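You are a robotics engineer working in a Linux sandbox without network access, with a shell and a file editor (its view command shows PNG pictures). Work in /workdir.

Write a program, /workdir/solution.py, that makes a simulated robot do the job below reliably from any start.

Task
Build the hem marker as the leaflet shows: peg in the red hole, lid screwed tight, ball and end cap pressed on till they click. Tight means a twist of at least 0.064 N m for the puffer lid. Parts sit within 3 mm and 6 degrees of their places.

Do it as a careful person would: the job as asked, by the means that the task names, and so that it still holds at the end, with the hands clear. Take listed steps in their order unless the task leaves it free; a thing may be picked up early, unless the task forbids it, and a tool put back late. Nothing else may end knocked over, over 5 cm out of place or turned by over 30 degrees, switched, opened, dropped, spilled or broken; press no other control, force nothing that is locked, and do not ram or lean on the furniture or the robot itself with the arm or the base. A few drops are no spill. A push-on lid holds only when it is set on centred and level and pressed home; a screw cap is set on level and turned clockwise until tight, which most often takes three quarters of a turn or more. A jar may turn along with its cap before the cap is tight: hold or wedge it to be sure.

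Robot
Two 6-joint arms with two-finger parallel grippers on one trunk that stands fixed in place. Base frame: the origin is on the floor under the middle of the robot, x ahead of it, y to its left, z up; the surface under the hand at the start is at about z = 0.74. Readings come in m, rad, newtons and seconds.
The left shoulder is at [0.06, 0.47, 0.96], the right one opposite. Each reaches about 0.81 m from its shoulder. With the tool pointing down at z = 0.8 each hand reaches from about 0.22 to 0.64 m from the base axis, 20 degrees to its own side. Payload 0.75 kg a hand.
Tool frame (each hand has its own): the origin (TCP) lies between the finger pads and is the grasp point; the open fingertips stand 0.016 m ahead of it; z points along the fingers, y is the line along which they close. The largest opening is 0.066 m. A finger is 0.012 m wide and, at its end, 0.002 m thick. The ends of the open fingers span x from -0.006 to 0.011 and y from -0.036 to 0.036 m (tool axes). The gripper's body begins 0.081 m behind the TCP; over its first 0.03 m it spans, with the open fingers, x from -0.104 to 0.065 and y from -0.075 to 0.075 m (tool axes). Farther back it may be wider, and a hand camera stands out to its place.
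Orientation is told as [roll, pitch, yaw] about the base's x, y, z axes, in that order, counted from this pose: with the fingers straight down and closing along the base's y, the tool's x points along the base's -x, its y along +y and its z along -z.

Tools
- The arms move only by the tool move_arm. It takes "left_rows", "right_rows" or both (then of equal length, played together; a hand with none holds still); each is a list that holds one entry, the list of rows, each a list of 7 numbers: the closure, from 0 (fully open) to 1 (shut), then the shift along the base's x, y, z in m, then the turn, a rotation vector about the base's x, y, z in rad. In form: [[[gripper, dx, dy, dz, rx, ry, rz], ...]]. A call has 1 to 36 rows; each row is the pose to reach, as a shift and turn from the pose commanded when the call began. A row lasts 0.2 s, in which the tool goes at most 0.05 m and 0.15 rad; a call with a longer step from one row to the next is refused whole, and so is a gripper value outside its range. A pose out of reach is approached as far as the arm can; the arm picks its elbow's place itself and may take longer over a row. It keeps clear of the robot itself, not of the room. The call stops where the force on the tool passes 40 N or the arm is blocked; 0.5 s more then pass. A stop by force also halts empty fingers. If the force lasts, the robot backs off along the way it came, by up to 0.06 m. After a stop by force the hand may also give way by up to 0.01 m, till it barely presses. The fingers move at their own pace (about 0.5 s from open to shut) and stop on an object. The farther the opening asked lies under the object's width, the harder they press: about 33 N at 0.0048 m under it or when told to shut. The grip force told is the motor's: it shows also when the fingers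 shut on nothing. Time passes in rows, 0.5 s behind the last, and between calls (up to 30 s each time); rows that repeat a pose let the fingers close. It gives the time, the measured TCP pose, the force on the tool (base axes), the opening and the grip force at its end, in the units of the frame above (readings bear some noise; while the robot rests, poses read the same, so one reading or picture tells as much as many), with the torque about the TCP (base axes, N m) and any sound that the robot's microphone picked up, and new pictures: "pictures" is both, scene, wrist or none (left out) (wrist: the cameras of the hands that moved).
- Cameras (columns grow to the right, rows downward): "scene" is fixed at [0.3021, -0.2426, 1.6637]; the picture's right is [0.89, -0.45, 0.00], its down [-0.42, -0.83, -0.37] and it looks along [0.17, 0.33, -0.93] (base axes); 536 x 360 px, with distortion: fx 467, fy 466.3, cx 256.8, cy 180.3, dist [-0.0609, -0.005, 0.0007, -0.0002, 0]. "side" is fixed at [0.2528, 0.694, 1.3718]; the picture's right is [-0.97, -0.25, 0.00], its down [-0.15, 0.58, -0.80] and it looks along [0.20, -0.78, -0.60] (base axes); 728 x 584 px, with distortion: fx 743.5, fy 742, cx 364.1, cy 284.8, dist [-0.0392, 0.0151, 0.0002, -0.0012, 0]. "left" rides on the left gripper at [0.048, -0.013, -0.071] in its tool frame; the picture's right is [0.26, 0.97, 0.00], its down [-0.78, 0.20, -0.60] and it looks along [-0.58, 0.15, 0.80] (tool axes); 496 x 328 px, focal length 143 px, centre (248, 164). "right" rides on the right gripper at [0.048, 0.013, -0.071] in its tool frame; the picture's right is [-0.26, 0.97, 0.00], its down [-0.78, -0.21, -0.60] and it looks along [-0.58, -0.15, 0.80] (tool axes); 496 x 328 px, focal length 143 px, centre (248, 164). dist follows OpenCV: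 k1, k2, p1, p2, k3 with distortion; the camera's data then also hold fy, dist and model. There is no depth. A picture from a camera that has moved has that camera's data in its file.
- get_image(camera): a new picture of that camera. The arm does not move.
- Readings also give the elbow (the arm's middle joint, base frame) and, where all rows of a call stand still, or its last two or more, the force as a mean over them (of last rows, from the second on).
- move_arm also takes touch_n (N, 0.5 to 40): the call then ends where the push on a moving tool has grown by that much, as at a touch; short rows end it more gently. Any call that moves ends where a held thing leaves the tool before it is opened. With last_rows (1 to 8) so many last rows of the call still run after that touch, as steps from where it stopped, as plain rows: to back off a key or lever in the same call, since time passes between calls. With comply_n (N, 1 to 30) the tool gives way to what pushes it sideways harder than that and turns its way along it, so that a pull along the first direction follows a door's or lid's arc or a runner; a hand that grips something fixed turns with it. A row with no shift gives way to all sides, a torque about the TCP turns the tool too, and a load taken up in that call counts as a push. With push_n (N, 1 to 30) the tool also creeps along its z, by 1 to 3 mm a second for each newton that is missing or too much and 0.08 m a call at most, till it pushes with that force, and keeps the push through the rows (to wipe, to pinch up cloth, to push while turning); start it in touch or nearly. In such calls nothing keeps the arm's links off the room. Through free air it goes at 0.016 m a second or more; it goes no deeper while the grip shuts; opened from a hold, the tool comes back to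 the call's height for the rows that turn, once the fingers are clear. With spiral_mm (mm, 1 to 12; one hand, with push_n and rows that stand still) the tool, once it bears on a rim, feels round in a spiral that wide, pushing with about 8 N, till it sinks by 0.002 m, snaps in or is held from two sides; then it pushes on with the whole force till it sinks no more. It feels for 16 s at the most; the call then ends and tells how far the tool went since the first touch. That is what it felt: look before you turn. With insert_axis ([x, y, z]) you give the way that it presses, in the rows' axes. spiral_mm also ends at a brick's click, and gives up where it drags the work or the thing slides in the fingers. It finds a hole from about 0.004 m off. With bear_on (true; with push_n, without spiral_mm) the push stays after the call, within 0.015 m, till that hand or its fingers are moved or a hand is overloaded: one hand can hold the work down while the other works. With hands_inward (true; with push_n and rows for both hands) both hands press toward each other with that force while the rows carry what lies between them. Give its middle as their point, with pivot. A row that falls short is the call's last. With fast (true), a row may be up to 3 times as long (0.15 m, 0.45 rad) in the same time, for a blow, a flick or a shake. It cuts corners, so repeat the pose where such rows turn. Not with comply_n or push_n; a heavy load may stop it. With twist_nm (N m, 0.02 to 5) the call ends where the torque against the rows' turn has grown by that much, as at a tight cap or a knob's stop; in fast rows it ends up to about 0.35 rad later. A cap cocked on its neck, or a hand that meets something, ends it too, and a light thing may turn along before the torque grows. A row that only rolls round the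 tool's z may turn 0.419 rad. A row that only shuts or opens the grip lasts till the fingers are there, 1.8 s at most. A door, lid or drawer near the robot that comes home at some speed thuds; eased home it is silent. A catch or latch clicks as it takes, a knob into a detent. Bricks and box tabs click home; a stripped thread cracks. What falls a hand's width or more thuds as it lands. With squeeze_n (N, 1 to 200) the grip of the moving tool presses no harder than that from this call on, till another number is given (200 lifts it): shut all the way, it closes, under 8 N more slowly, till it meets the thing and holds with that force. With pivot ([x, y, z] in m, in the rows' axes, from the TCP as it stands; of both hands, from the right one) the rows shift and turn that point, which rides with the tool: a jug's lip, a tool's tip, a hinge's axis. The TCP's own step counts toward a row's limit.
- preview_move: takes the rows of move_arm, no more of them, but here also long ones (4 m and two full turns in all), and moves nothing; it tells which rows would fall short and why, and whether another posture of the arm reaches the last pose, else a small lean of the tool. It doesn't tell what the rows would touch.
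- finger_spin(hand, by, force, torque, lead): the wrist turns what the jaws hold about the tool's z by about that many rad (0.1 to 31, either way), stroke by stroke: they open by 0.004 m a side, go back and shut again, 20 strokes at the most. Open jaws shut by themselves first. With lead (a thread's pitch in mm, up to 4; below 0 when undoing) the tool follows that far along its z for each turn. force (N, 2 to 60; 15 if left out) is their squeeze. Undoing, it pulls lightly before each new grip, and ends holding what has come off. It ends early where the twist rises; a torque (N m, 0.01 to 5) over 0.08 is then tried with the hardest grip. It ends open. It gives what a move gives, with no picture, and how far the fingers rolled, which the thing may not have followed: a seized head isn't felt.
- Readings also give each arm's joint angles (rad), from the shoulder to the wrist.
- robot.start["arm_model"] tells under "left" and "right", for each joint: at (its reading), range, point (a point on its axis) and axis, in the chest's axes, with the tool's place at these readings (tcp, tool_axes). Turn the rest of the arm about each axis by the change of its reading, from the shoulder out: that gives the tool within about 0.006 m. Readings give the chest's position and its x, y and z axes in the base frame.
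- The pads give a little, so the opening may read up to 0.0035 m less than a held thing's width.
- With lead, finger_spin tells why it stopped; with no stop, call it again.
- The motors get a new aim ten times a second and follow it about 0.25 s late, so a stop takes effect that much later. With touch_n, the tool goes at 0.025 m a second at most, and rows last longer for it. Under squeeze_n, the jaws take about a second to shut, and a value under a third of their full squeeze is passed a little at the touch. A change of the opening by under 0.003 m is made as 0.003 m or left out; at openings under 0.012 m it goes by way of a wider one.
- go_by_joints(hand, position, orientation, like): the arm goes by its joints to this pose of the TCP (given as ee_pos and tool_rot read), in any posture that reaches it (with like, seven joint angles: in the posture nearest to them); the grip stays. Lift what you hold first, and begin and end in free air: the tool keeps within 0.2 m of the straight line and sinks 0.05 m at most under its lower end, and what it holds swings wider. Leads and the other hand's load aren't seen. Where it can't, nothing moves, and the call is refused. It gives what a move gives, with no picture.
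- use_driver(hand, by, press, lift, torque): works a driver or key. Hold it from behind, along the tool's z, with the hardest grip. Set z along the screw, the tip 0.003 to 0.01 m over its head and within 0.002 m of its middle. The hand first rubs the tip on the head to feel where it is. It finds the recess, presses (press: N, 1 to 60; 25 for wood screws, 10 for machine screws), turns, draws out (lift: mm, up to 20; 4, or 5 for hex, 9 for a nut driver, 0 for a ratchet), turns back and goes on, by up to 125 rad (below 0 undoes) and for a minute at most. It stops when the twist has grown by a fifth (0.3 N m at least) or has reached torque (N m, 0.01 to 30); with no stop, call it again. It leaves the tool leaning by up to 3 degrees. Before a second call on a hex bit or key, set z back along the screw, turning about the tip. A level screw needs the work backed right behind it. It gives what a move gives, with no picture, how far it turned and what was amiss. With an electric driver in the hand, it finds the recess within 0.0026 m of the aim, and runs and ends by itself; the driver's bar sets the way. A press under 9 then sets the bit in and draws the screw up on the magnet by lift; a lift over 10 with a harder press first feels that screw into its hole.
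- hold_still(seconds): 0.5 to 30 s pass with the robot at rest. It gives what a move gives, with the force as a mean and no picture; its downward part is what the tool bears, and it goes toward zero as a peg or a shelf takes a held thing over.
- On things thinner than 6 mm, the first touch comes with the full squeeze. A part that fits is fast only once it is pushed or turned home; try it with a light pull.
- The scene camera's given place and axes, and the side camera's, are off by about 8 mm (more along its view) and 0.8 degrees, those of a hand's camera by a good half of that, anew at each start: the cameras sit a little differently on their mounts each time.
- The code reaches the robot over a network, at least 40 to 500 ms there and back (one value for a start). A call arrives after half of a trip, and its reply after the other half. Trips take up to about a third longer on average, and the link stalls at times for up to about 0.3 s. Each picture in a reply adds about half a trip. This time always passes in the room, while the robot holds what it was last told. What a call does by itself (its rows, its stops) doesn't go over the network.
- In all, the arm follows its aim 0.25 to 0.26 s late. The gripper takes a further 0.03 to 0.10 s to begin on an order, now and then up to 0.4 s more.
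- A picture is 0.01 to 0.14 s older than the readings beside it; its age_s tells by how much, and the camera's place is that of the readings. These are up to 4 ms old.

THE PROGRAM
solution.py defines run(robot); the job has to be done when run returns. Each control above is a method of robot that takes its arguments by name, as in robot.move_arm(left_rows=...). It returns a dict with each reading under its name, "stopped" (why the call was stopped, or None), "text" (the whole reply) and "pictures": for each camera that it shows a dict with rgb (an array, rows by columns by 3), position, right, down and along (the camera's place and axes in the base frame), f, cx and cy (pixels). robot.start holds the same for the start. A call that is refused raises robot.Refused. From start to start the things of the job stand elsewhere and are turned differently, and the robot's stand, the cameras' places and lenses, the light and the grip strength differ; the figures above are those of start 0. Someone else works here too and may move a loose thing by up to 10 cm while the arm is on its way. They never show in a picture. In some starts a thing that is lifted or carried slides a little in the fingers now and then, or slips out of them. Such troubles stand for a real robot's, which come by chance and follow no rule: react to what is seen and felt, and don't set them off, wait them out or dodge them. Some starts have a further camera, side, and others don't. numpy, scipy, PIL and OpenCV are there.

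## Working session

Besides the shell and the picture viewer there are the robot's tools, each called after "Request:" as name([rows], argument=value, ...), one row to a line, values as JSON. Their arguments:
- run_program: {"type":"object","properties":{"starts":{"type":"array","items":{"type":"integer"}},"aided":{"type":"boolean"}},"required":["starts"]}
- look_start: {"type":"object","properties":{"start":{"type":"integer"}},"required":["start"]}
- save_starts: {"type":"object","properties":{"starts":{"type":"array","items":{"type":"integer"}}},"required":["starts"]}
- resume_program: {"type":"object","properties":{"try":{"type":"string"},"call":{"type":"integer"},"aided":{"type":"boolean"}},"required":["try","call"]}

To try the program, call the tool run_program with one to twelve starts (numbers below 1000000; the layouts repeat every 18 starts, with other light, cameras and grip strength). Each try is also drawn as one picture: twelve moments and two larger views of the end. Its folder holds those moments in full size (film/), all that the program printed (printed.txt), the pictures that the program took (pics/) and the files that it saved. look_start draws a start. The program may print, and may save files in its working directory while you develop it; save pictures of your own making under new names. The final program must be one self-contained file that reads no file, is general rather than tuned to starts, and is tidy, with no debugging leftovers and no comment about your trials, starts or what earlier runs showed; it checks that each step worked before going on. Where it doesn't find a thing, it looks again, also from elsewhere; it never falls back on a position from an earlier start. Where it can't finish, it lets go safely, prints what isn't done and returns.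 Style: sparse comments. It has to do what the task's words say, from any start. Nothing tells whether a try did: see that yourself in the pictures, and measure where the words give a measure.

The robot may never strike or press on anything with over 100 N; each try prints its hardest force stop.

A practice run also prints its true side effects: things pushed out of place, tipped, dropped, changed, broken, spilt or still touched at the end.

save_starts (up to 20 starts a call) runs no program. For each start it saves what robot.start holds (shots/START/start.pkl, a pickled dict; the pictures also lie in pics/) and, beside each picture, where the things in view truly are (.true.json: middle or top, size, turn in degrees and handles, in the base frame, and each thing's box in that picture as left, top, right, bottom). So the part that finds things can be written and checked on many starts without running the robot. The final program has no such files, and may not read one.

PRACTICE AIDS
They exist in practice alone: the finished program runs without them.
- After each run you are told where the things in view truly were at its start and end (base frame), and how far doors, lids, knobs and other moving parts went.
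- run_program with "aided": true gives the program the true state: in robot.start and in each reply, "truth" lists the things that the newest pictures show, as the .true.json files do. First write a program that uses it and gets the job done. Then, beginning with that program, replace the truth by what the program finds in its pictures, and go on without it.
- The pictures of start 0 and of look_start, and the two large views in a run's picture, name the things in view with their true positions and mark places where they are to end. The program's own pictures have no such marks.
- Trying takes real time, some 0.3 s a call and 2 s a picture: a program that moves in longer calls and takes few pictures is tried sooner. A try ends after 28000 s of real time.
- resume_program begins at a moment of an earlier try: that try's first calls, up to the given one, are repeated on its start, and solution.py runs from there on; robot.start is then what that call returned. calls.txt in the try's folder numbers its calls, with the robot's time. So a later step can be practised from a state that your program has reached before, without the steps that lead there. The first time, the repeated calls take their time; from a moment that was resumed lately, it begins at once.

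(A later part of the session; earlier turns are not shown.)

View /workdir/v/scenes0.png

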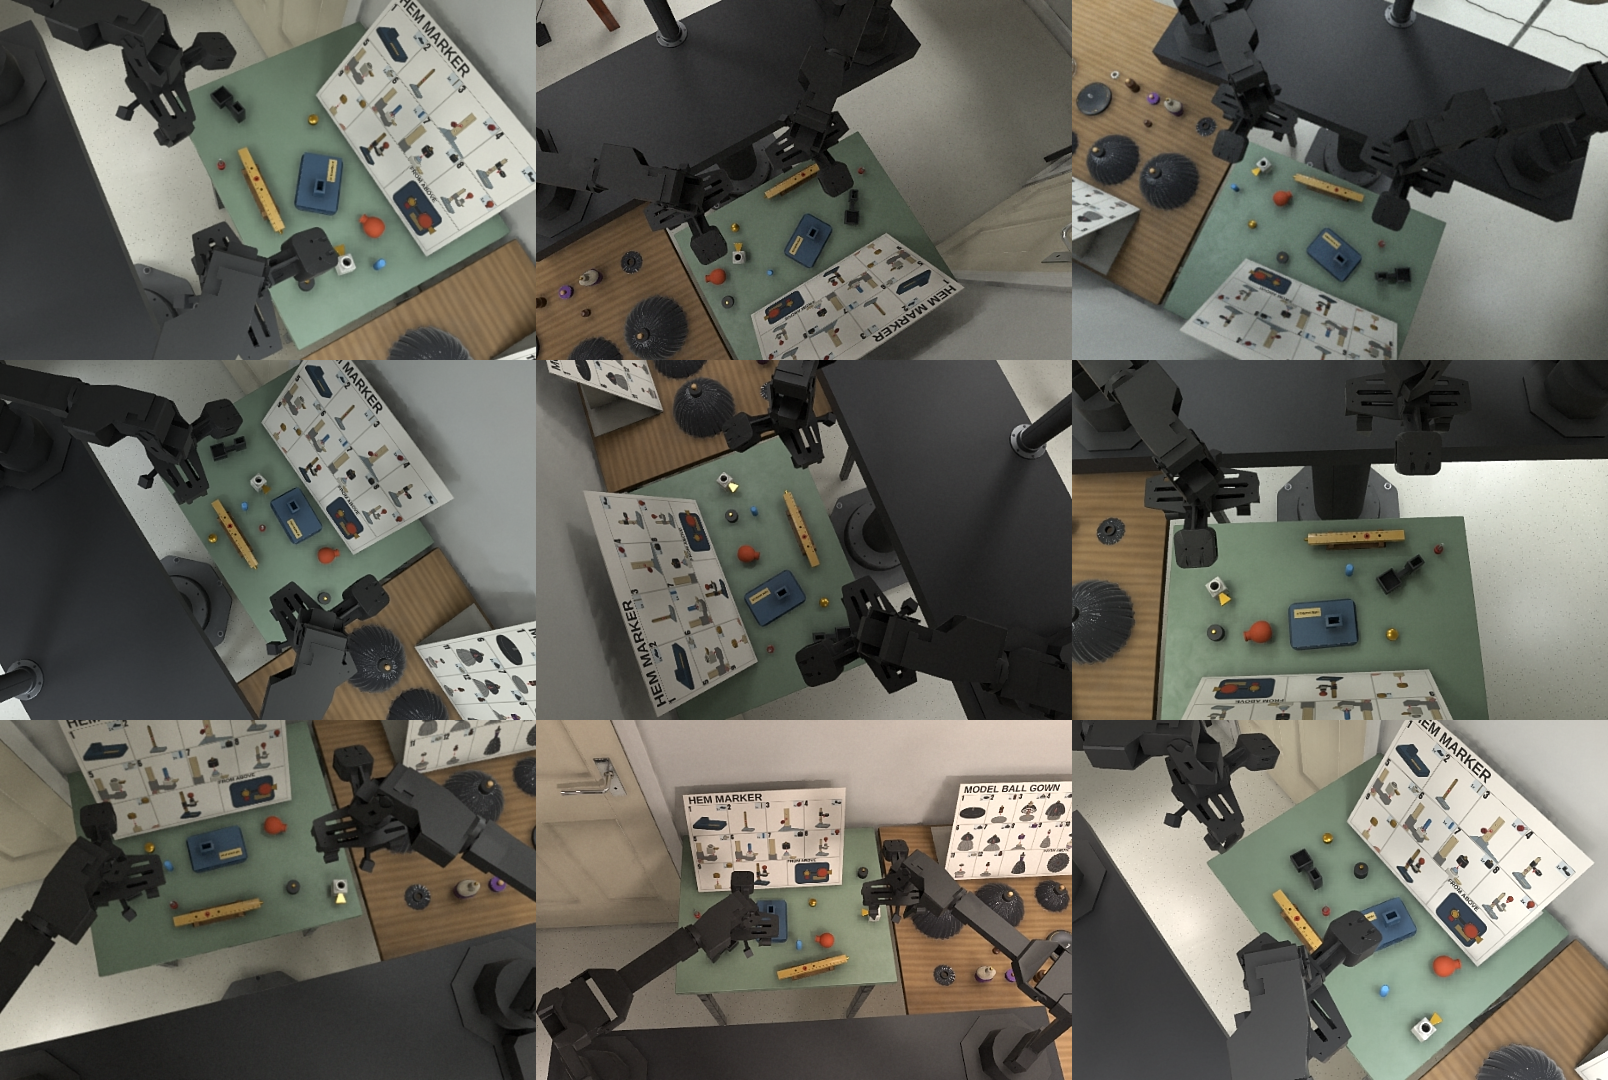

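View /workdir/v/scenes1.png

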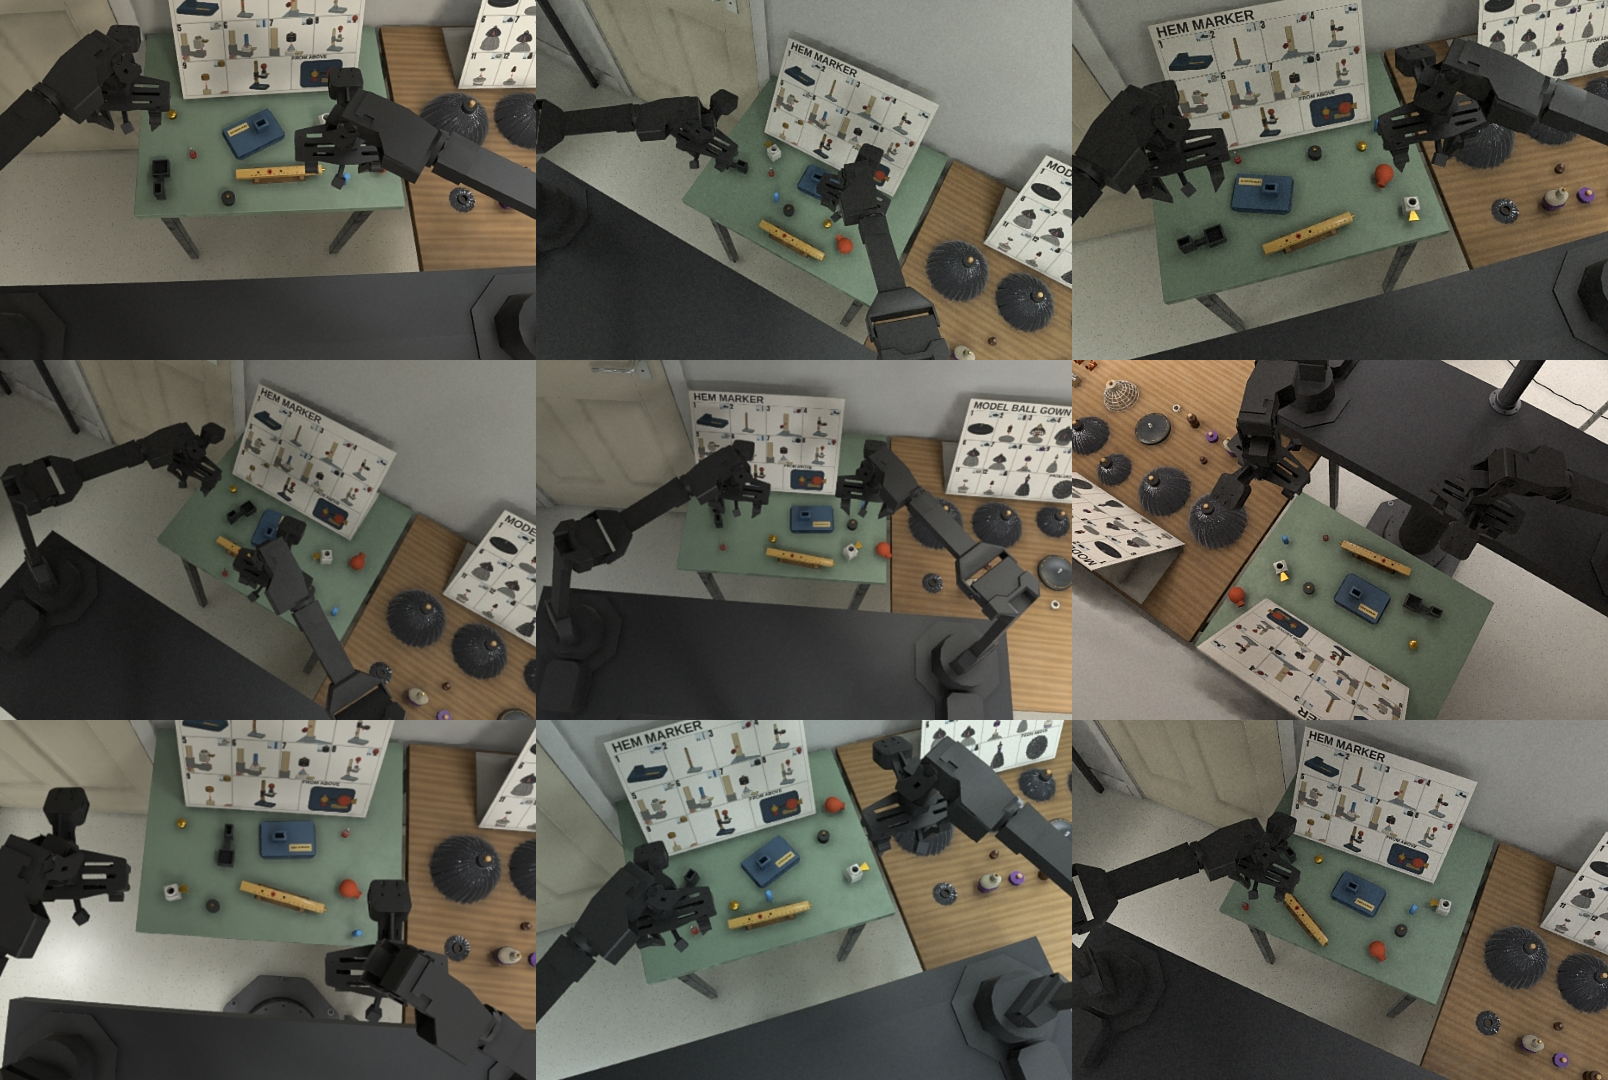

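```bash
cd /workdir; python3 -c "
import json,pickle,numpy as np
names=['marker foot','marker rule','rule rest','height peg','marker slider','chalk puffer','chalk cartridge','puffer lid','puffer ball','end cap']
T={}
for i in range(18):
    d={}
    for c in ['scene','side','left','right']:
        for t in json.load(open(f'shots/{i}/pics/000_{c}.true.json'))['things']:
            d[t['name']]=t
    T[i]=d
for n in names:
    print(n)
    for i in range(18):
        t=T[i].get(n)
        if t: print('  ',i,t['centre'],t['size'],t['yaw'],t['tilt'],t['foot_top_z'], {k:v for k,v in t.items() if k not in ('name','centre','size','yaw','tilt','foot_top_z','box')})
for i in range(18):
    d=pickle.load(open(f'shots/{i}/start.pkl','rb'))
    print(i,d['left_ee_pos'],d['right_ee_pos'],d['chest position'],d['pictures']['scene']['position'],d['pictures']['scene']['f'],d['pictures']['side']['position'],d['pictures']['side']['f'],d['pictures']['side']['rgb'].shape,d['pictures']['left']['f'],d['pictures']['right']['f'])
"
```

```text
marker foot
   0 [0.58, 0.006, 0.76] [0.13, 0.09, 0.04] 53.0 0 [0.74, 0.78] {}
   1 [0.484, 0.044, 0.76] [0.13, 0.09, 0.04] -60.0 0 [0.74, 0.78] {}
   2 [0.482, 0.087, 0.76] [0.13, 0.09, 0.04] -107.0 0 [0.74, 0.78] {}
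   3 [0.522, -0.013, 0.76] [0.13, 0.09, 0.04] -94.0 0 [0.74, 0.78] {}
   4 [0.48, 0.117, 0.76] [0.13, 0.09, 0.04] 10.0 0 [0.74, 0.78] {}
   5 [0.498, -0.063, 0.76] [0.13, 0.09, 0.04] -87.0 0 [0.74, 0.78] {}
   6 [0.509, 0.02, 0.76] [0.13, 0.09, 0.04] -89.0 0 [0.74, 0.78] {}
   7 [0.479, 0.07, 0.76] [0.13, 0.09, 0.04] 178.0 0 [0.74, 0.78] {}
   8 [0.536, 0.037, 0.76] [0.13, 0.09, 0.04] 165.0 0 [0.74, 0.78] {}
   9 [0.524, 0.016, 0.76] [0.13, 0.09, 0.04] 117.0 0 [0.74, 0.78] {}
   10 [0.521, -0.088, 0.76] [0.13, 0.09, 0.04] -88.0 0 [0.74, 0.78] {}
   11 [0.466, 0.098, 0.76] [0.13, 0.09, 0.04] 72.0 0 [0.74, 0.78] {}
   12 [0.541, 0.113, 0.76] [0.13, 0.09, 0.04] 11.0 0 [0.74, 0.78] {}
   13 [0.466, -0.092, 0.76] [0.13, 0.09, 0.04] -85.0 0 [0.74, 0.78] {}
   14 [0.456, -0.064, 0.76] [0.13, 0.09, 0.04] 92.0 0 [0.74, 0.78] {}
   15 [0.57, 0.053, 0.76] [0.13, 0.09, 0.04] -85.0 0 [0.74, 0.78] {}
   16 [0.545, -0.114, 0.76] [0.13, 0.09, 0.04] -66.0 0 [0.74, 0.78] {}
   17 [0.523, 0.07, 0.76] [0.13, 0.09, 0.04] -94.0 0 [0.74, 0.78] {}
marker rule
   0 [0.462, 0.04, 0.76] [0.02, 0.012, 0.198] 177.0 90 [0.754, 0.766] {}
   1 [0.324, 0.097, 0.76] [0.02, 0.012, 0.198] -180.0 90 [0.754, 0.766] {}
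   2 [0.327, 0.002, 0.76] [0.02, 0.012, 0.198] -175.0 90 [0.754, 0.766] {}
   3 [0.366, 0.027, 0.76] [0.02, 0.012, 0.198] 179.0 90 [0.754, 0.766] {}
   4 [0.363, -0.016, 0.76] [0.02, 0.012, 0.198] -180.0 90 [0.754, 0.766] {}
   5 [0.332, 0.004, 0.76] [0.02, 0.012, 0.198] -179.0 90 [0.754, 0.766] {}
   6 [0.362, 0.046, 0.76] [0.02, 0.012, 0.198] 179.0 90 [0.754, 0.766] {}
   7 [0.334, -0.039, 0.76] [0.02, 0.012, 0.198] -168.0 90 [0.754, 0.766] {}
   8 [0.407, 0.121, 0.76] [0.02, 0.012, 0.198] 179.0 90 [0.754, 0.766] {}
   9 [0.419, -0.041, 0.76] [0.02, 0.012, 0.198] -178.0 90 [0.754, 0.766] {}
   10 [0.332, -0.098, 0.76] [0.02, 0.012, 0.198] -180.0 90 [0.754, 0.766] {}
   11 [0.348, 0.021, 0.76] [0.02, 0.012, 0.198] -172.0 90 [0.754, 0.766] {}
   12 [0.429, 0.126, 0.76] [0.02, 0.012, 0.198] -179.0 90 [0.754, 0.766] {}
   13 [0.335, -0.069, 0.76] [0.02, 0.012, 0.198] 173.0 90 [0.754, 0.766] {}
   14 [0.35, -0.091, 0.76] [0.02, 0.012, 0.198] -172.0 90 [0.754, 0.766] {}
   15 [0.432, 0.055, 0.76] [0.02, 0.012, 0.198] 167.0 90 [0.754, 0.766] {}
   16 [0.407, -0.077, 0.76] [0.02, 0.012, 0.198] 178.0 90 [0.754, 0.766] {}
   17 [0.404, 0.174, 0.76] [0.02, 0.012, 0.198] 153.0 90 [0.754, 0.766] {}
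rule rest
   0 [0.463, 0.044, 0.747] [0.12, 0.036, 0.014] -93.0 0 [0.74, 0.754] {}
   1 [0.324, 0.101, 0.747] [0.12, 0.036, 0.014] -90.0 0 [0.74, 0.754] {}
   2 [0.327, 0.006, 0.747] [0.12, 0.036, 0.014] -85.0 0 [0.74, 0.754] {}
   3 [0.366, 0.031, 0.747] [0.12, 0.036, 0.014] -91.0 0 [0.74, 0.754] {}
   4 [0.363, -0.012, 0.747] [0.12, 0.036, 0.014] -90.0 0 [0.74, 0.754] {}
   5 [0.332, 0.008, 0.747] [0.12, 0.036, 0.014] -89.0 0 [0.74, 0.754] {}
   6 [0.362, 0.05, 0.747] [0.12, 0.036, 0.014] -91.0 0 [0.74, 0.754] {}
   7 [0.333, -0.035, 0.747] [0.12, 0.036, 0.014] -78.0 0 [0.74, 0.754] {}
   8 [0.408, 0.125, 0.747] [0.12, 0.036, 0.014] -91.0 0 [0.74, 0.754] {}
   9 [0.419, -0.037, 0.747] [0.12, 0.036, 0.014] -88.0 0 [0.74, 0.754] {}
   10 [0.332, -0.094, 0.747] [0.12, 0.036, 0.014] -90.0 0 [0.74, 0.754] {}
   11 [0.347, 0.025, 0.747] [0.12, 0.036, 0.014] -82.0 0 [0.74, 0.754] {}
   12 [0.429, 0.13, 0.747] [0.12, 0.036, 0.014] -89.0 0 [0.74, 0.754] {}
   13 [0.336, -0.065, 0.747] [0.12, 0.036, 0.014] -97.0 0 [0.74, 0.754] {}
   14 [0.35, -0.087, 0.747] [0.12, 0.036, 0.014] -82.0 0 [0.74, 0.754] {}
   15 [0.433, 0.059, 0.747] [0.12, 0.036, 0.014] -103.0 0 [0.74, 0.754] {}
   16 [0.407, -0.073, 0.747] [0.12, 0.036, 0.014] -92.0 0 [0.74, 0.754] {}
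   17 [0.406, 0.177, 0.747] [0.12, 0.036, 0.014] -117.0 0 [0.74, 0.754] {}
height peg
   0 [0.415, 0.131, 0.761] [0.016, 0.016, 0.043] -68.0 0 [0.74, 0.783] {}
   1 [0.393, 0.273, 0.761] [0.016, 0.016, 0.043] 26.0 0 [0.74, 0.783] {}
   2 [0.409, 0.191, 0.761] [0.016, 0.016, 0.043] -67.0 0 [0.74, 0.783] {}
   3 [0.432, 0.007, 0.761] [0.016, 0.016, 0.043] 70.0 0 [0.74, 0.783] {}
   4 [0.531, 0.224, 0.761] [0.016, 0.016, 0.043] 34.0 0 [0.74, 0.783] {}
   5 [0.359, 0.172, 0.761] [0.016, 0.016, 0.043] -3.0 0 [0.74, 0.783] {}
   6 [0.402, 0.14, 0.761] [0.016, 0.016, 0.043] -79.0 0 [0.74, 0.783] {}
   7 [0.507, 0.279, 0.761] [0.016, 0.016, 0.043] 164.0 0 [0.74, 0.783] {}
   8 [0.467, 0.129, 0.761] [0.016, 0.016, 0.043] -5.0 0 [0.74, 0.783] {}
   9 [0.475, 0.156, 0.761] [0.016, 0.016, 0.043] -104.0 0 [0.74, 0.783] {}
   10 [0.478, 0.056, 0.761] [0.016, 0.016, 0.043] -164.0 0 [0.74, 0.783] {}
   11 [0.561, 0.136, 0.761] [0.016, 0.016, 0.043] 6.0 0 [0.74, 0.783] {}
   12 [0.354, 0.152, 0.761] [0.016, 0.016, 0.043] 2.0 0 [0.74, 0.783] {}
   13 [0.355, 0.159, 0.761] [0.016, 0.016, 0.043] -46.0 0 [0.74, 0.783] {}
   14 [0.368, -0.23, 0.761] [0.016, 0.016, 0.043] -39.0 0 [0.74, 0.783] {}
   15 [0.593, -0.08, 0.761] [0.016, 0.016, 0.043] 37.0 0 [0.74, 0.783] {}
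   16 [0.423, 0.102, 0.761] [0.016, 0.016, 0.043] 47.0 0 [0.74, 0.783] {}
   17 [0.37, 0.322, 0.761] [0.016, 0.016, 0.043] -95.0 0 [0.74, 0.783] {}
marker slider
   0 [0.492, 0.254, 0.761] [0.09, 0.037, 0.042] 103.0 0 [0.74, 0.782] {}
   1 [0.469, 0.192, 0.761] [0.09, 0.037, 0.042] -35.0 0 [0.74, 0.782] {}
   2 [0.473, 0.246, 0.761] [0.09, 0.037, 0.042] 116.0 0 [0.74, 0.782] {}
   3 [0.473, 0.228, 0.761] [0.09, 0.037, 0.042] 164.0 0 [0.74, 0.782] {}
   4 [0.387, 0.247, 0.761] [0.09, 0.037, 0.042] 163.0 0 [0.74, 0.782] {}
   5 [0.408, 0.091, 0.761] [0.09, 0.037, 0.042] -60.0 0 [0.74, 0.782] {}
   6 [0.483, 0.233, 0.761] [0.09, 0.037, 0.042] -167.0 0 [0.74, 0.782] {}
   7 [0.4, 0.206, 0.761] [0.09, 0.037, 0.042] -47.0 0 [0.74, 0.782] {}
   8 [0.495, 0.227, 0.761] [0.09, 0.037, 0.042] 83.0 0 [0.74, 0.782] {}
   9 [0.414, 0.226, 0.761] [0.09, 0.037, 0.042] 2.0 0 [0.74, 0.782] {}
   10 [0.447, 0.165, 0.761] [0.09, 0.037, 0.042] 95.0 0 [0.74, 0.782] {}
   11 [0.39, 0.238, 0.761] [0.09, 0.037, 0.042] -81.0 0 [0.74, 0.782] {}
   12 [0.538, 0.219, 0.761] [0.09, 0.037, 0.042] -20.0 0 [0.74, 0.782] {}
   13 [0.462, 0.184, 0.761] [0.09, 0.037, 0.042] 11.0 0 [0.74, 0.782] {}
   14 [0.397, 0.077, 0.761] [0.09, 0.037, 0.042] -85.0 0 [0.74, 0.782] {}
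   15 [0.543, 0.189, 0.761] [0.09, 0.037, 0.042] 177.0 0 [0.74, 0.782] {}
   16 [0.527, 0.102, 0.761] [0.09, 0.037, 0.042] 133.0 0 [0.74, 0.782] {}
   17 [0.559, 0.304, 0.761] [0.09, 0.037, 0.042] 61.0 0 [0.74, 0.782] {}
chalk puffer
   0 [0.538, -0.156, 0.762] [0.051, 0.03, 0.044] 80.0 0 [0.74, 0.784] {}
   1 [0.421, -0.132, 0.762] [0.051, 0.03, 0.044] 152.0 0 [0.74, 0.784] {}
   2 [0.349, -0.185, 0.762] [0.051, 0.03, 0.044] -25.0 0 [0.74, 0.784] {}
   3 [0.488, 0.098, 0.762] [0.051, 0.03, 0.044] -81.0 0 [0.74, 0.784] {}
   4 [0.487, -0.183, 0.762] [0.051, 0.03, 0.044] 120.0 0 [0.74, 0.784] {}
   5 [0.435, -0.257, 0.762] [0.051, 0.03, 0.044] 35.0 0 [0.74, 0.784] {}
   6 [0.344, -0.221, 0.762] [0.051, 0.03, 0.044] 168.0 0 [0.74, 0.784] {}
   7 [0.479, -0.211, 0.762] [0.051, 0.03, 0.044] 85.0 0 [0.74, 0.784] {}
   8 [0.471, -0.169, 0.762] [0.051, 0.03, 0.044] 1.0 0 [0.74, 0.784] {}
   9 [0.542, -0.161, 0.762] [0.051, 0.03, 0.044] -72.0 0 [0.74, 0.784] {}
   10 [0.538, 0.089, 0.762] [0.051, 0.03, 0.044] 65.0 0 [0.74, 0.784] {}
   11 [0.341, -0.195, 0.762] [0.051, 0.03, 0.044] 170.0 0 [0.74, 0.784] {}
   12 [0.542, -0.056, 0.762] [0.051, 0.03, 0.044] 125.0 0 [0.74, 0.784] {}
   13 [0.371, -0.216, 0.762] [0.051, 0.03, 0.044] -51.0 0 [0.74, 0.784] {}
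   14 [0.508, -0.275, 0.762] [0.051, 0.03, 0.044] 52.0 0 [0.74, 0.784] {}
   15 [0.431, 0.294, 0.762] [0.051, 0.03, 0.044] -73.0 0 [0.74, 0.784] {}
   16 [0.453, -0.306, 0.762] [0.051, 0.03, 0.044] -80.0 0 [0.74, 0.784] {}
   17 [0.573, -0.135, 0.762] [0.051, 0.03, 0.044] 95.0 0 [0.74, 0.784] {}
chalk cartridge
   0 [0.595, -0.197, 0.762] [0.014, 0.014, 0.044] -84.0 0 [0.74, 0.784] {}
   1 [0.505, -0.085, 0.762] [0.014, 0.014, 0.044] 79.0 0 [0.74, 0.784] {}
   2 [0.427, -0.226, 0.762] [0.014, 0.014, 0.044] 79.0 0 [0.74, 0.784] {}
   3 [0.424, 0.075, 0.762] [0.014, 0.014, 0.044] -26.0 0 [0.74, 0.784] {}
   4 [0.452, -0.094, 0.762] [0.014, 0.014, 0.044] 157.0 0 [0.74, 0.784] {}
   5 [0.399, -0.009, 0.762] [0.014, 0.014, 0.044] 13.0 0 [0.74, 0.784] {}
   6 [0.489, 0.132, 0.762] [0.014, 0.014, 0.044] 45.0 0 [0.74, 0.784] {}
   7 [0.396, -0.003, 0.762] [0.014, 0.014, 0.044] -45.0 0 [0.74, 0.784] {}
   8 [0.451, -0.071, 0.762] [0.014, 0.014, 0.044] 167.0 0 [0.74, 0.784] {}
   9 [0.396, -0.181, 0.762] [0.014, 0.014, 0.044] -20.0 0 [0.74, 0.784] {}
   10 [0.417, 0.002, 0.762] [0.014, 0.014, 0.044] -103.0 0 [0.74, 0.784] {}
   11 [0.559, -0.189, 0.762] [0.014, 0.014, 0.044] 118.0 0 [0.74, 0.784] {}
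   12 [0.418, -0.163, 0.762] [0.014, 0.014, 0.044] -39.0 0 [0.74, 0.784] {}
   13 [0.511, -0.244, 0.762] [0.014, 0.014, 0.044] 162.0 0 [0.74, 0.784] {}
   14 [0.433, -0.315, 0.762] [0.014, 0.014, 0.044] 39.0 0 [0.74, 0.784] {}
   15 [0.364, -0.11, 0.762] [0.014, 0.014, 0.044] -77.0 0 [0.74, 0.784] {}
   16 [0.452, -0.085, 0.762] [0.014, 0.014, 0.044] 90.0 0 [0.74, 0.784] {}
   17 [0.535, -0.076, 0.762] [0.014, 0.014, 0.044] -72.0 0 [0.74, 0.784] {}
puffer lid
   0 [0.455, -0.163, 0.754] [0.03, 0.029, 0.029] -57.0 0 [0.74, 0.769] {}
   1 [0.514, -0.217, 0.754] [0.03, 0.029, 0.029] -175.0 0 [0.74, 0.769] {}
   2 [0.543, -0.033, 0.754] [0.03, 0.029, 0.029] 116.0 0 [0.74, 0.769] {}
   3 [0.462, -0.223, 0.754] [0.03, 0.029, 0.029] -161.0 0 [0.74, 0.769] {}
   4 [0.508, -0.106, 0.754] [0.03, 0.029, 0.029] 177.0 0 [0.74, 0.769] {}
   5 [0.51, -0.265, 0.754] [0.03, 0.029, 0.029] 30.0 0 [0.74, 0.769] {}
   6 [0.38, -0.126, 0.754] [0.03, 0.029, 0.029] -31.0 0 [0.74, 0.769] {}
   7 [0.617, -0.208, 0.754] [0.03, 0.029, 0.029] 139.0 0 [0.74, 0.769] {}
   8 [0.583, 0.157, 0.754] [0.03, 0.029, 0.029] -122.0 0 [0.74, 0.769] {}
   9 [0.365, 0.076, 0.754] [0.03, 0.029, 0.029] -106.0 0 [0.74, 0.769] {}
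   10 [0.404, -0.044, 0.754] [0.03, 0.029, 0.029] -91.0 0 [0.74, 0.769] {}
   11 [0.532, -0.034, 0.754] [0.03, 0.029, 0.029] -59.0 0 [0.74, 0.769] {}
   12 [0.439, -0.075, 0.754] [0.03, 0.029, 0.029] 66.0 0 [0.74, 0.769] {}
   13 [0.454, -0.213, 0.754] [0.03, 0.029, 0.029] -93.0 0 [0.74, 0.769] {}
   14 [0.507, -0.194, 0.754] [0.03, 0.029, 0.029] 81.0 0 [0.74, 0.769] {}
   15 [0.404, 0.212, 0.754] [0.03, 0.029, 0.029] 164.0 0 [0.74, 0.769] {}
   16 [0.571, -0.258, 0.754] [0.03, 0.029, 0.029] -18.0 0 [0.74, 0.769] {}
   17 [0.474, -0.068, 0.754] [0.03, 0.029, 0.029] -58.0 0 [0.74, 0.769] {}
puffer ball
   0 [0.624, -0.123, 0.759] [0.04, 0.038, 0.05] 22.0 90 [0.74, 0.778] {}
   1 [0.444, -0.213, 0.759] [0.04, 0.038, 0.05] 160.0 90 [0.74, 0.778] {}
   2 [0.4, -0.098, 0.759] [0.04, 0.038, 0.05] 49.0 90 [0.74, 0.778] {}
   3 [0.53, -0.14, 0.759] [0.04, 0.038, 0.05] -110.0 90 [0.74, 0.778] {}
   4 [0.501, -0.001, 0.759] [0.04, 0.038, 0.05] 59.0 90 [0.74, 0.778] {}
   5 [0.513, -0.185, 0.759] [0.04, 0.038, 0.05] -165.0 90 [0.74, 0.778] {}
   6 [0.526, -0.122, 0.759] [0.04, 0.038, 0.05] 154.0 90 [0.74, 0.778] {}
   7 [0.409, -0.075, 0.759] [0.04, 0.038, 0.05] -12.0 90 [0.74, 0.778] {}
   8 [0.578, -0.108, 0.759] [0.04, 0.038, 0.05] -119.0 90 [0.74, 0.778] {}
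   9 [0.436, -0.263, 0.759] [0.04, 0.038, 0.05] -51.0 90 [0.74, 0.778] {}
   10 [0.392, -0.219, 0.759] [0.04, 0.038, 0.05] -27.0 90 [0.74, 0.778] {}
   11 [0.434, -0.163, 0.759] [0.04, 0.038, 0.05] 59.0 90 [0.74, 0.778] {}
   12 [0.587, -0.148, 0.759] [0.04, 0.038, 0.05] -94.0 90 [0.74, 0.778] {}
   13 [0.376, -0.305, 0.759] [0.04, 0.038, 0.05] 130.0 90 [0.74, 0.778] {}
   14 [0.623, -0.335, 0.759] [0.04, 0.038, 0.05] -30.0 90 [0.74, 0.778] {}
   15 [0.46, -0.093, 0.759] [0.04, 0.038, 0.05] 150.0 90 [0.74, 0.778] {}
   16 [0.645, -0.313, 0.759] [0.04, 0.038, 0.05] 156.0 90 [0.74, 0.778] {}
   17 [0.397, -0.035, 0.759] [0.04, 0.038, 0.05] 140.0 90 [0.74, 0.778] {}
end cap
   0 [0.641, 0.141, 0.748] [0.022, 0.022, 0.016] 65.0 0 [0.74, 0.756] {}
   1 [0.355, -0.109, 0.748] [0.022, 0.022, 0.016] -77.0 0 [0.74, 0.756] {}
   2 [0.497, -0.144, 0.748] [0.022, 0.022, 0.016] 81.0 0 [0.74, 0.756] {}
   3 [0.314, 0.053, 0.748] [0.022, 0.022, 0.016] 70.0 0 [0.74, 0.756] {}
   4 [0.376, 0.169, 0.748] [0.022, 0.022, 0.016] 27.0 0 [0.74, 0.756] {}
   5 [0.523, 0.067, 0.748] [0.022, 0.022, 0.016] -134.0 0 [0.74, 0.756] {}
   6 [0.546, 0.169, 0.748] [0.022, 0.022, 0.016] -103.0 0 [0.74, 0.756] {}
   7 [0.528, -0.052, 0.748] [0.022, 0.022, 0.016] 156.0 0 [0.74, 0.756] {}
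   8 [0.577, 0.265, 0.748] [0.022, 0.022, 0.016] 110.0 0 [0.74, 0.756] {}
   9 [0.582, 0.208, 0.748] [0.022, 0.022, 0.016] -112.0 0 [0.74, 0.756] {}
   10 [0.424, -0.154, 0.748] [0.022, 0.022, 0.016] 176.0 0 [0.74, 0.756] {}
   11 [0.523, -0.142, 0.748] [0.022, 0.022, 0.016] 127.0 0 [0.74, 0.756] {}
   12 [0.597, 0.287, 0.748] [0.022, 0.022, 0.016] 66.0 0 [0.74, 0.756] {}
   13 [0.393, 0.017, 0.748] [0.022, 0.022, 0.016] 40.0 0 [0.74, 0.756] {}
   14 [0.49, 0.102, 0.748] [0.022, 0.022, 0.016] -13.0 0 [0.74, 0.756] {}
   15 [0.593, 0.301, 0.748] [0.022, 0.022, 0.016] -2.0 0 [0.74, 0.756] {}
   16 [0.457, -0.001, 0.748] [0.022, 0.022, 0.016] -162.0 0 [0.74, 0.756] {}
   17 [0.57, 0.206, 0.748] [0.022, 0.022, 0.016] 53.0 0 [0.74, 0.756] {}
0 [0.3329, 0.1173, 1.0213] [0.3102, -0.1699, 1.0451] [-0.0002, -0.0001, 0.96] [ 0.3021 -0.2426  1.6637] 467.0 [0.2528 0.694  1.3718] 743.5 (584, 728, 3) 143.2 143.2
1 [0.3398, 0.0964, 1.0261] [0.3305, -0.1227, 1.0285] [-0.0, -0.0002, 0.9602] [ 0.5048 -0.0323  1.6957] 350.6 [0.0369 0.961  1.4779] 764.0 (584, 728, 3) 143.2 143.2
2 [0.3244, 0.1419, 1.0584] [0.3213, -0.1458, 1.0254] [-0.0001, -0.0001, 0.9599] [0.5337 0.0807 1.6844] 352.7 [0.0035 0.8516 1.638 ] 764.0 (584, 728, 3) 143.2 143.2
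3 [0.3334, 0.1188, 1.0518] [0.3611, -0.2099, 1.0568] [0.0002, -0.0001, 0.9599] [ 0.332  -0.1071  1.663 ] 369.9 [-0.0932 -0.4348  1.2985] 764.0 (584, 728, 3) 143.2 143.2
4 [0.3507, 0.2286, 1.0546] [0.3343, -0.1124, 1.0074] [-0.0, -0.0001, 0.9603] [0.4482 0.1575 1.655 ] 383.1 [0.1688 0.6236 1.3105] 678.1 (584, 728, 3) 143.2 143.2
5 [0.2857, 0.0468, 1.0652] [0.3559, -0.2171, 0.9762] [-0.0001, -0.0002, 0.9602] [ 0.6333 -0.0572  1.6534] 467.0 [ 0.2048 -0.6884  1.3591] 764.0 (584, 728, 3) 143.2 143.2
6 [0.3792, 0.1744, 0.9882] [0.3676, -0.1981, 1.0268] [-0.0002, 0.0001, 0.96] [ 1.9300e-01 -1.0000e-03  1.6893e+00] 434.3 [ 0.665  -0.3385  1.5423] 644.7 (584, 728, 3) 143.2 143.2
7 [0.3285, 0.1309, 0.9952] [0.3678, -0.1971, 1.0271] [0.0001, -0.0, 0.96] [-0.0261  0.0502  1.9785] 467.0 [ 0.5939 -0.5982  1.3996] 595.3 (584, 728, 3) 143.2 143.2
8 [0.3438, 0.2384, 1.0302] [0.2816, -0.061, 1.0446] [0.0001, -0.0001, 0.9601] [ 0.2498 -0.1701  1.6292] 467.0 [0.5981 0.5333 1.4782] 636.7 (584, 728, 3) 143.2 143.2
9 [0.4271, 0.2283, 0.9841] [0.3296, -0.125, 0.9918] [-0.0, -0.0, 0.9599] [0.0604 0.0288 1.6524] 432.9 [ 0.7033 -0.3844  1.5509] 643.0 (584, 728, 3) 143.2 143.2
10 [0.3325, 0.1188, 1.0188] [0.3914, -0.2114, 0.9721] [0.0, -0.0001, 0.96] [ 0.0142 -0.285   1.9422] 467.0 [ 0.6501 -0.4461  1.4866] 708.4 (584, 728, 3) 143.2 143.2
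11 [0.3711, 0.1916, 1.0204] [0.3174, -0.156, 1.0542] [-0.0001, -0.0001, 0.9601] [0.0363 0.0587 1.6544] 467.0 [ 0.1898 -0.6266  1.332 ] 717.2 (584, 728, 3) 143.2 143.2
12 [0.4464, 0.2886, 0.9755] [0.2857, -0.0379, 1.0711] [0.0, 0.0002, 0.96] [ 0.0036 -0.1833  1.9913] 467.0 [ 0.2192 -0.6099  1.3388] 756.8 (584, 728, 3) 143.2 143.2
13 [0.345, 0.0748, 1.0167] [0.3613, -0.2097, 1.0318] [0.0, 0.0, 0.9599] [-0.1154 -0.0826  1.9964] 467.0 [ 0.6256 -0.604   1.4479] 763.3 (584, 728, 3) 143.2 143.2
14 [0.2883, 0.0218, 1.0671] [0.4036, -0.312, 1.0653] [-0.0001, 0.0, 0.9599] [ 0.6153 -0.0528  1.7189] 381.9 [0.1315 0.4739 1.4435] 759.7 (584, 728, 3) 143.2 143.2
15 [0.3841, 0.3596, 1.058] [0.2825, -0.0555, 1.0653] [0.0001, 0.0001, 0.9598] [0.2998 0.0987 1.6884] 418.8 [-0.3082  0.9887  1.955 ] 764.0 (584, 728, 3) 143.2 143.2
16 [0.3429, 0.0843, 0.9902] [0.3658, -0.2994, 1.0797] [0.0, -0.0003, 0.96] [ 0.1182 -0.0372  1.6813] 422.0 [0.6083 0.338  1.5919] 702.2 (584, 728, 3) 143.2 143.2
17 [0.3543, 0.2219, 0.9952] [0.4432, -0.7314, 0.9439] [0.0001, -0.0, 0.9601] [ 0.0788 -0.023   1.8846] 467.0 [-0.1774 -0.8638  1.9789] 764.0 (584, 728, 3) 143.2 143.2
```

```bash
cd /workdir; python3 -c "
from PIL import Image
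ims=[Image.open(f'shots/{i}/pics/000_side.png') for i in range(18)]
W=Image.new('RGB',(364*5,292*4))
for j in range(18):
    W.paste(ims[j].resize((364,292)),((j%5)*364,(j//5)*292))
W.save(f'v/sides.png')
"
```

```text
(no output)
```

View /workdir/v/sides.png

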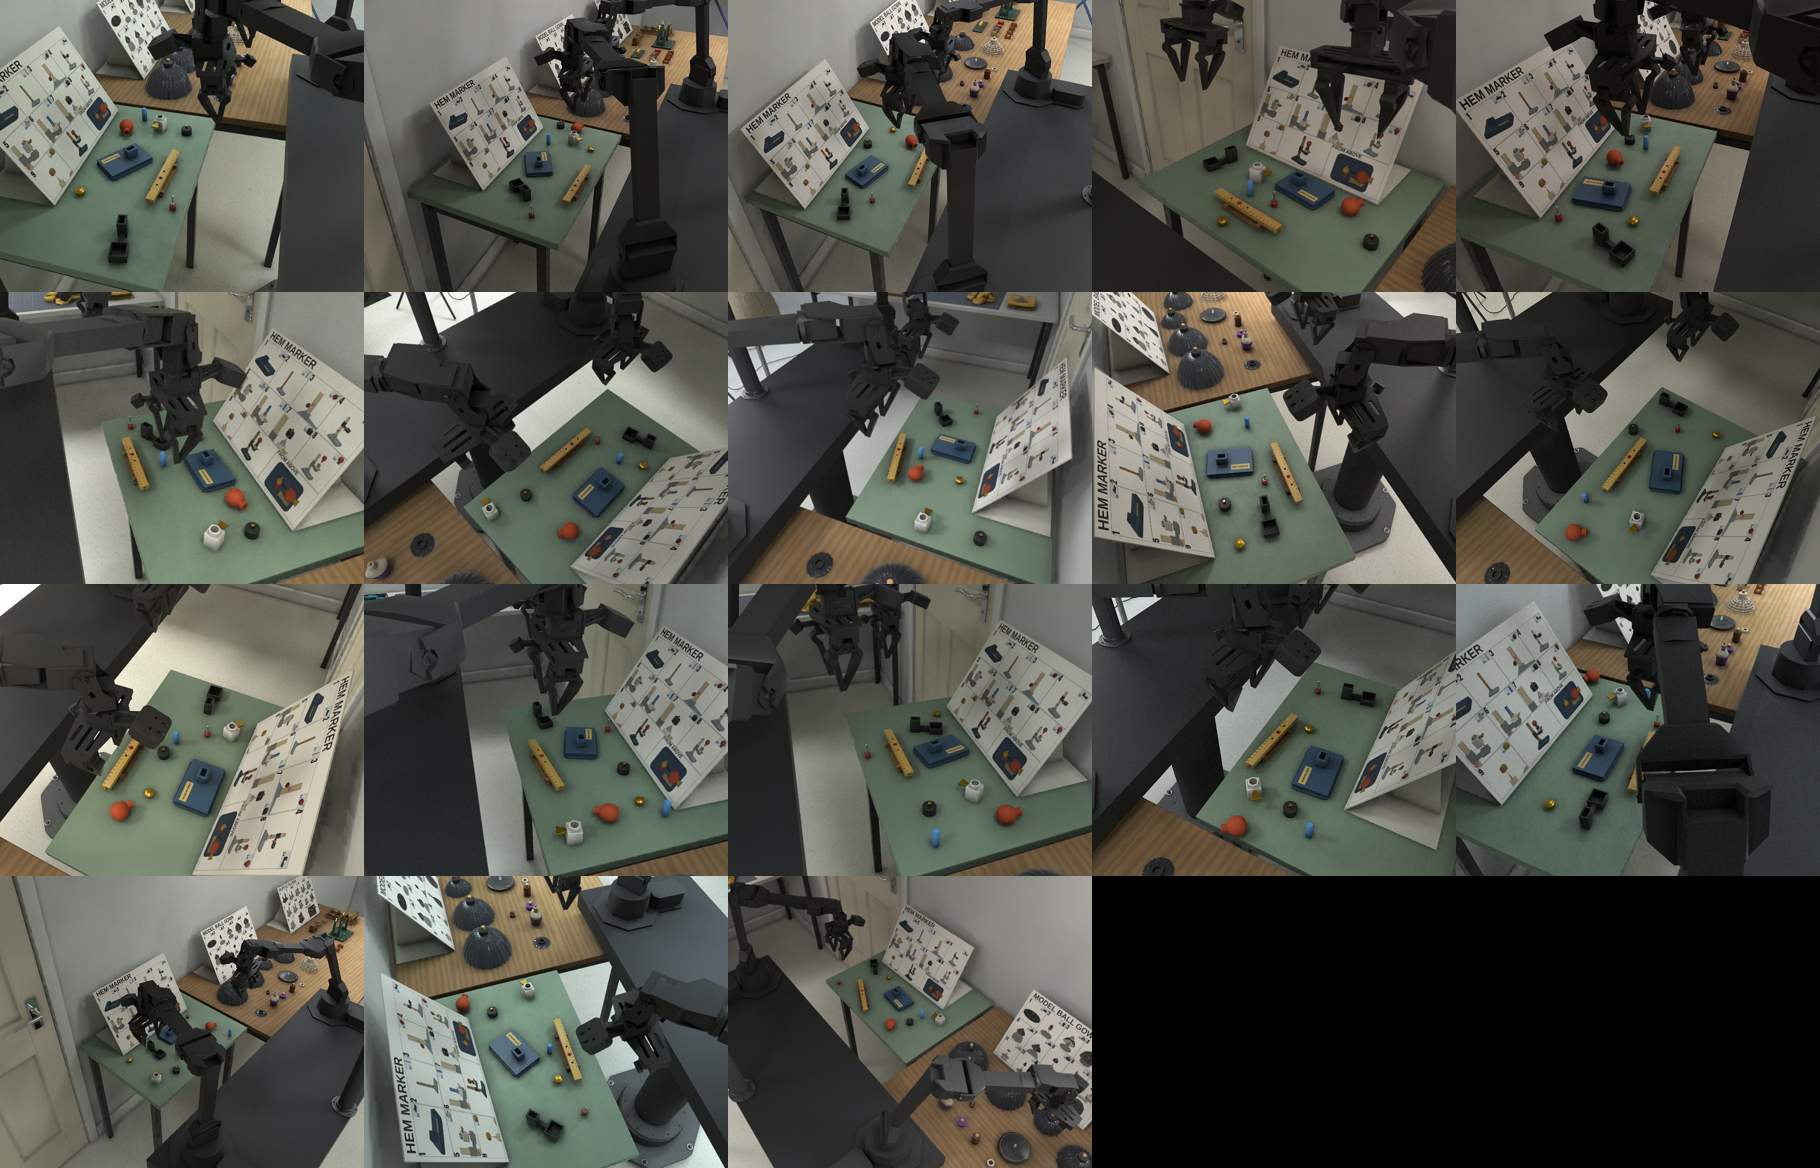

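```bash
cd /workdir; python3 -c "
from PIL import Image
im=Image.open('shots/5/pics/000_side.png').crop((420,60,728,500)); im=im.resize((im.width*3,im.height*3),Image.LANCZOS).rotate(30,expand=True,resample=Image.BICUBIC); im.save('v/leaf.png')
"
```

```text
(no output)
```

View /workdir/v/leaf.png

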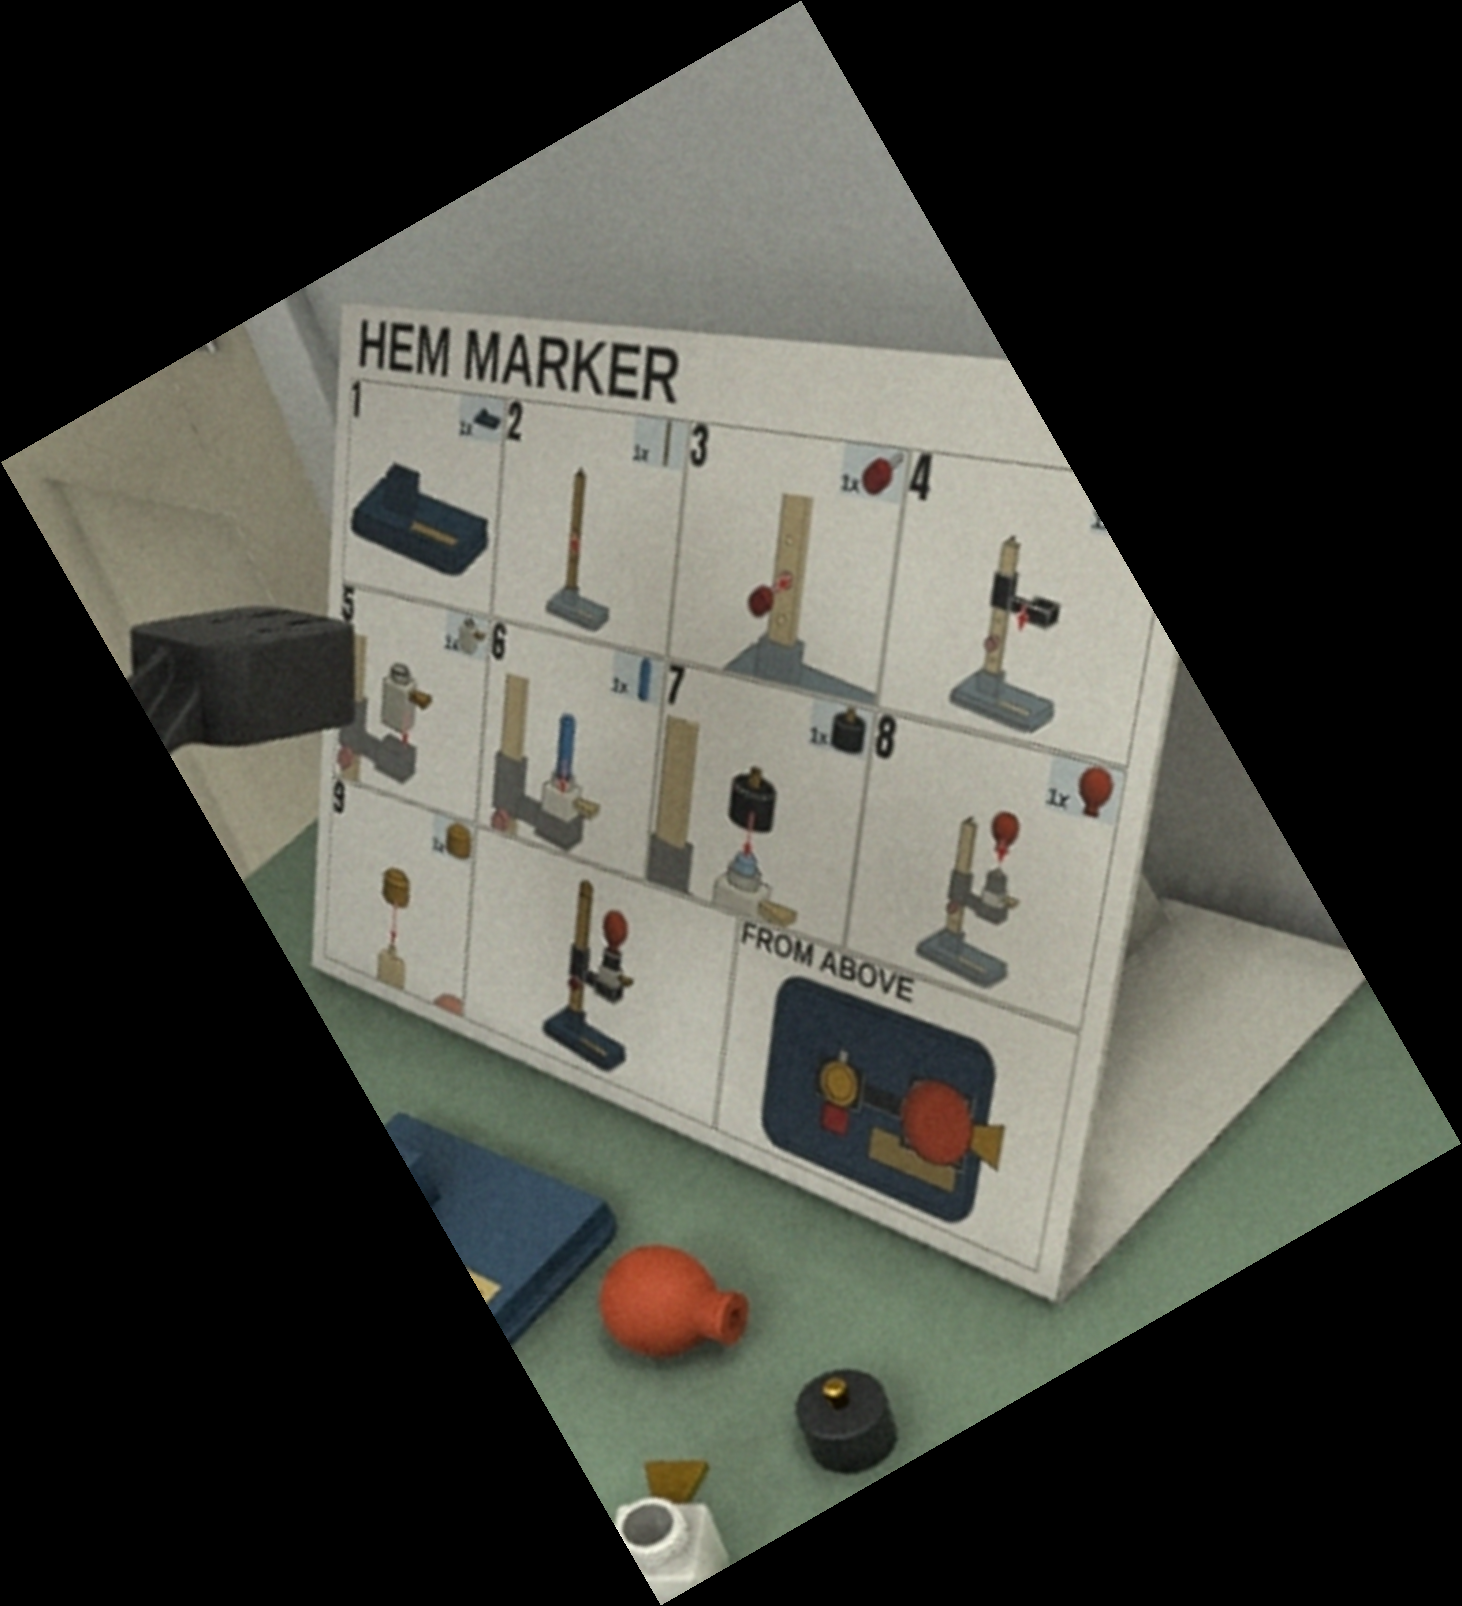

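Request:
look_start(start=3)

```text
clock: 0.0
left_ee_pos: [0.3334, 0.1188, 1.0518]
left_tool_rot: [0.018, 0.014, -0.001]
left_wrist_force: [-0.1, 0.4, -1.3]
left_wrist_torque: [0.02, 0.01, 0.0]
left_width: 0.066
left_grasp_force: 0.1
left_joint angles: [0.909, 0.319, 0.0, 1.168, 0.002, 1.679, 0.906]
left_elbow: [0.1531, 0.3511, 1.2259]
right_ee_pos: [0.3611, -0.2099, 1.0568]
right_tool_rot: [-0.012, 0.017, 0.003]
right_wrist_force: [-0.3, -0.4, 0.0]
right_wrist_torque: [-0.01, -0.02, -0.02]
right_width: 0.066
right_grasp_force: 0.1
right_joint angles: [0.712, 0.145, 0.0, 1.398, 0.002, 1.62, 0.707]
right_elbow: [0.138, -0.4028, 1.248]
chest position: [0.0002, -0.0001, 0.9599]
chest axes: [[1.0, 0.0, 0.0], [0.0, 1.0, 0.0], [0.0, 0.0, 1.0]]
pictures: runs/002_start3/pics/000_scene.png, runs/002_start3/pics/000_right.png, runs/002_start3/pics/000_left.png, runs/002_start3/pics/000_side.png
```

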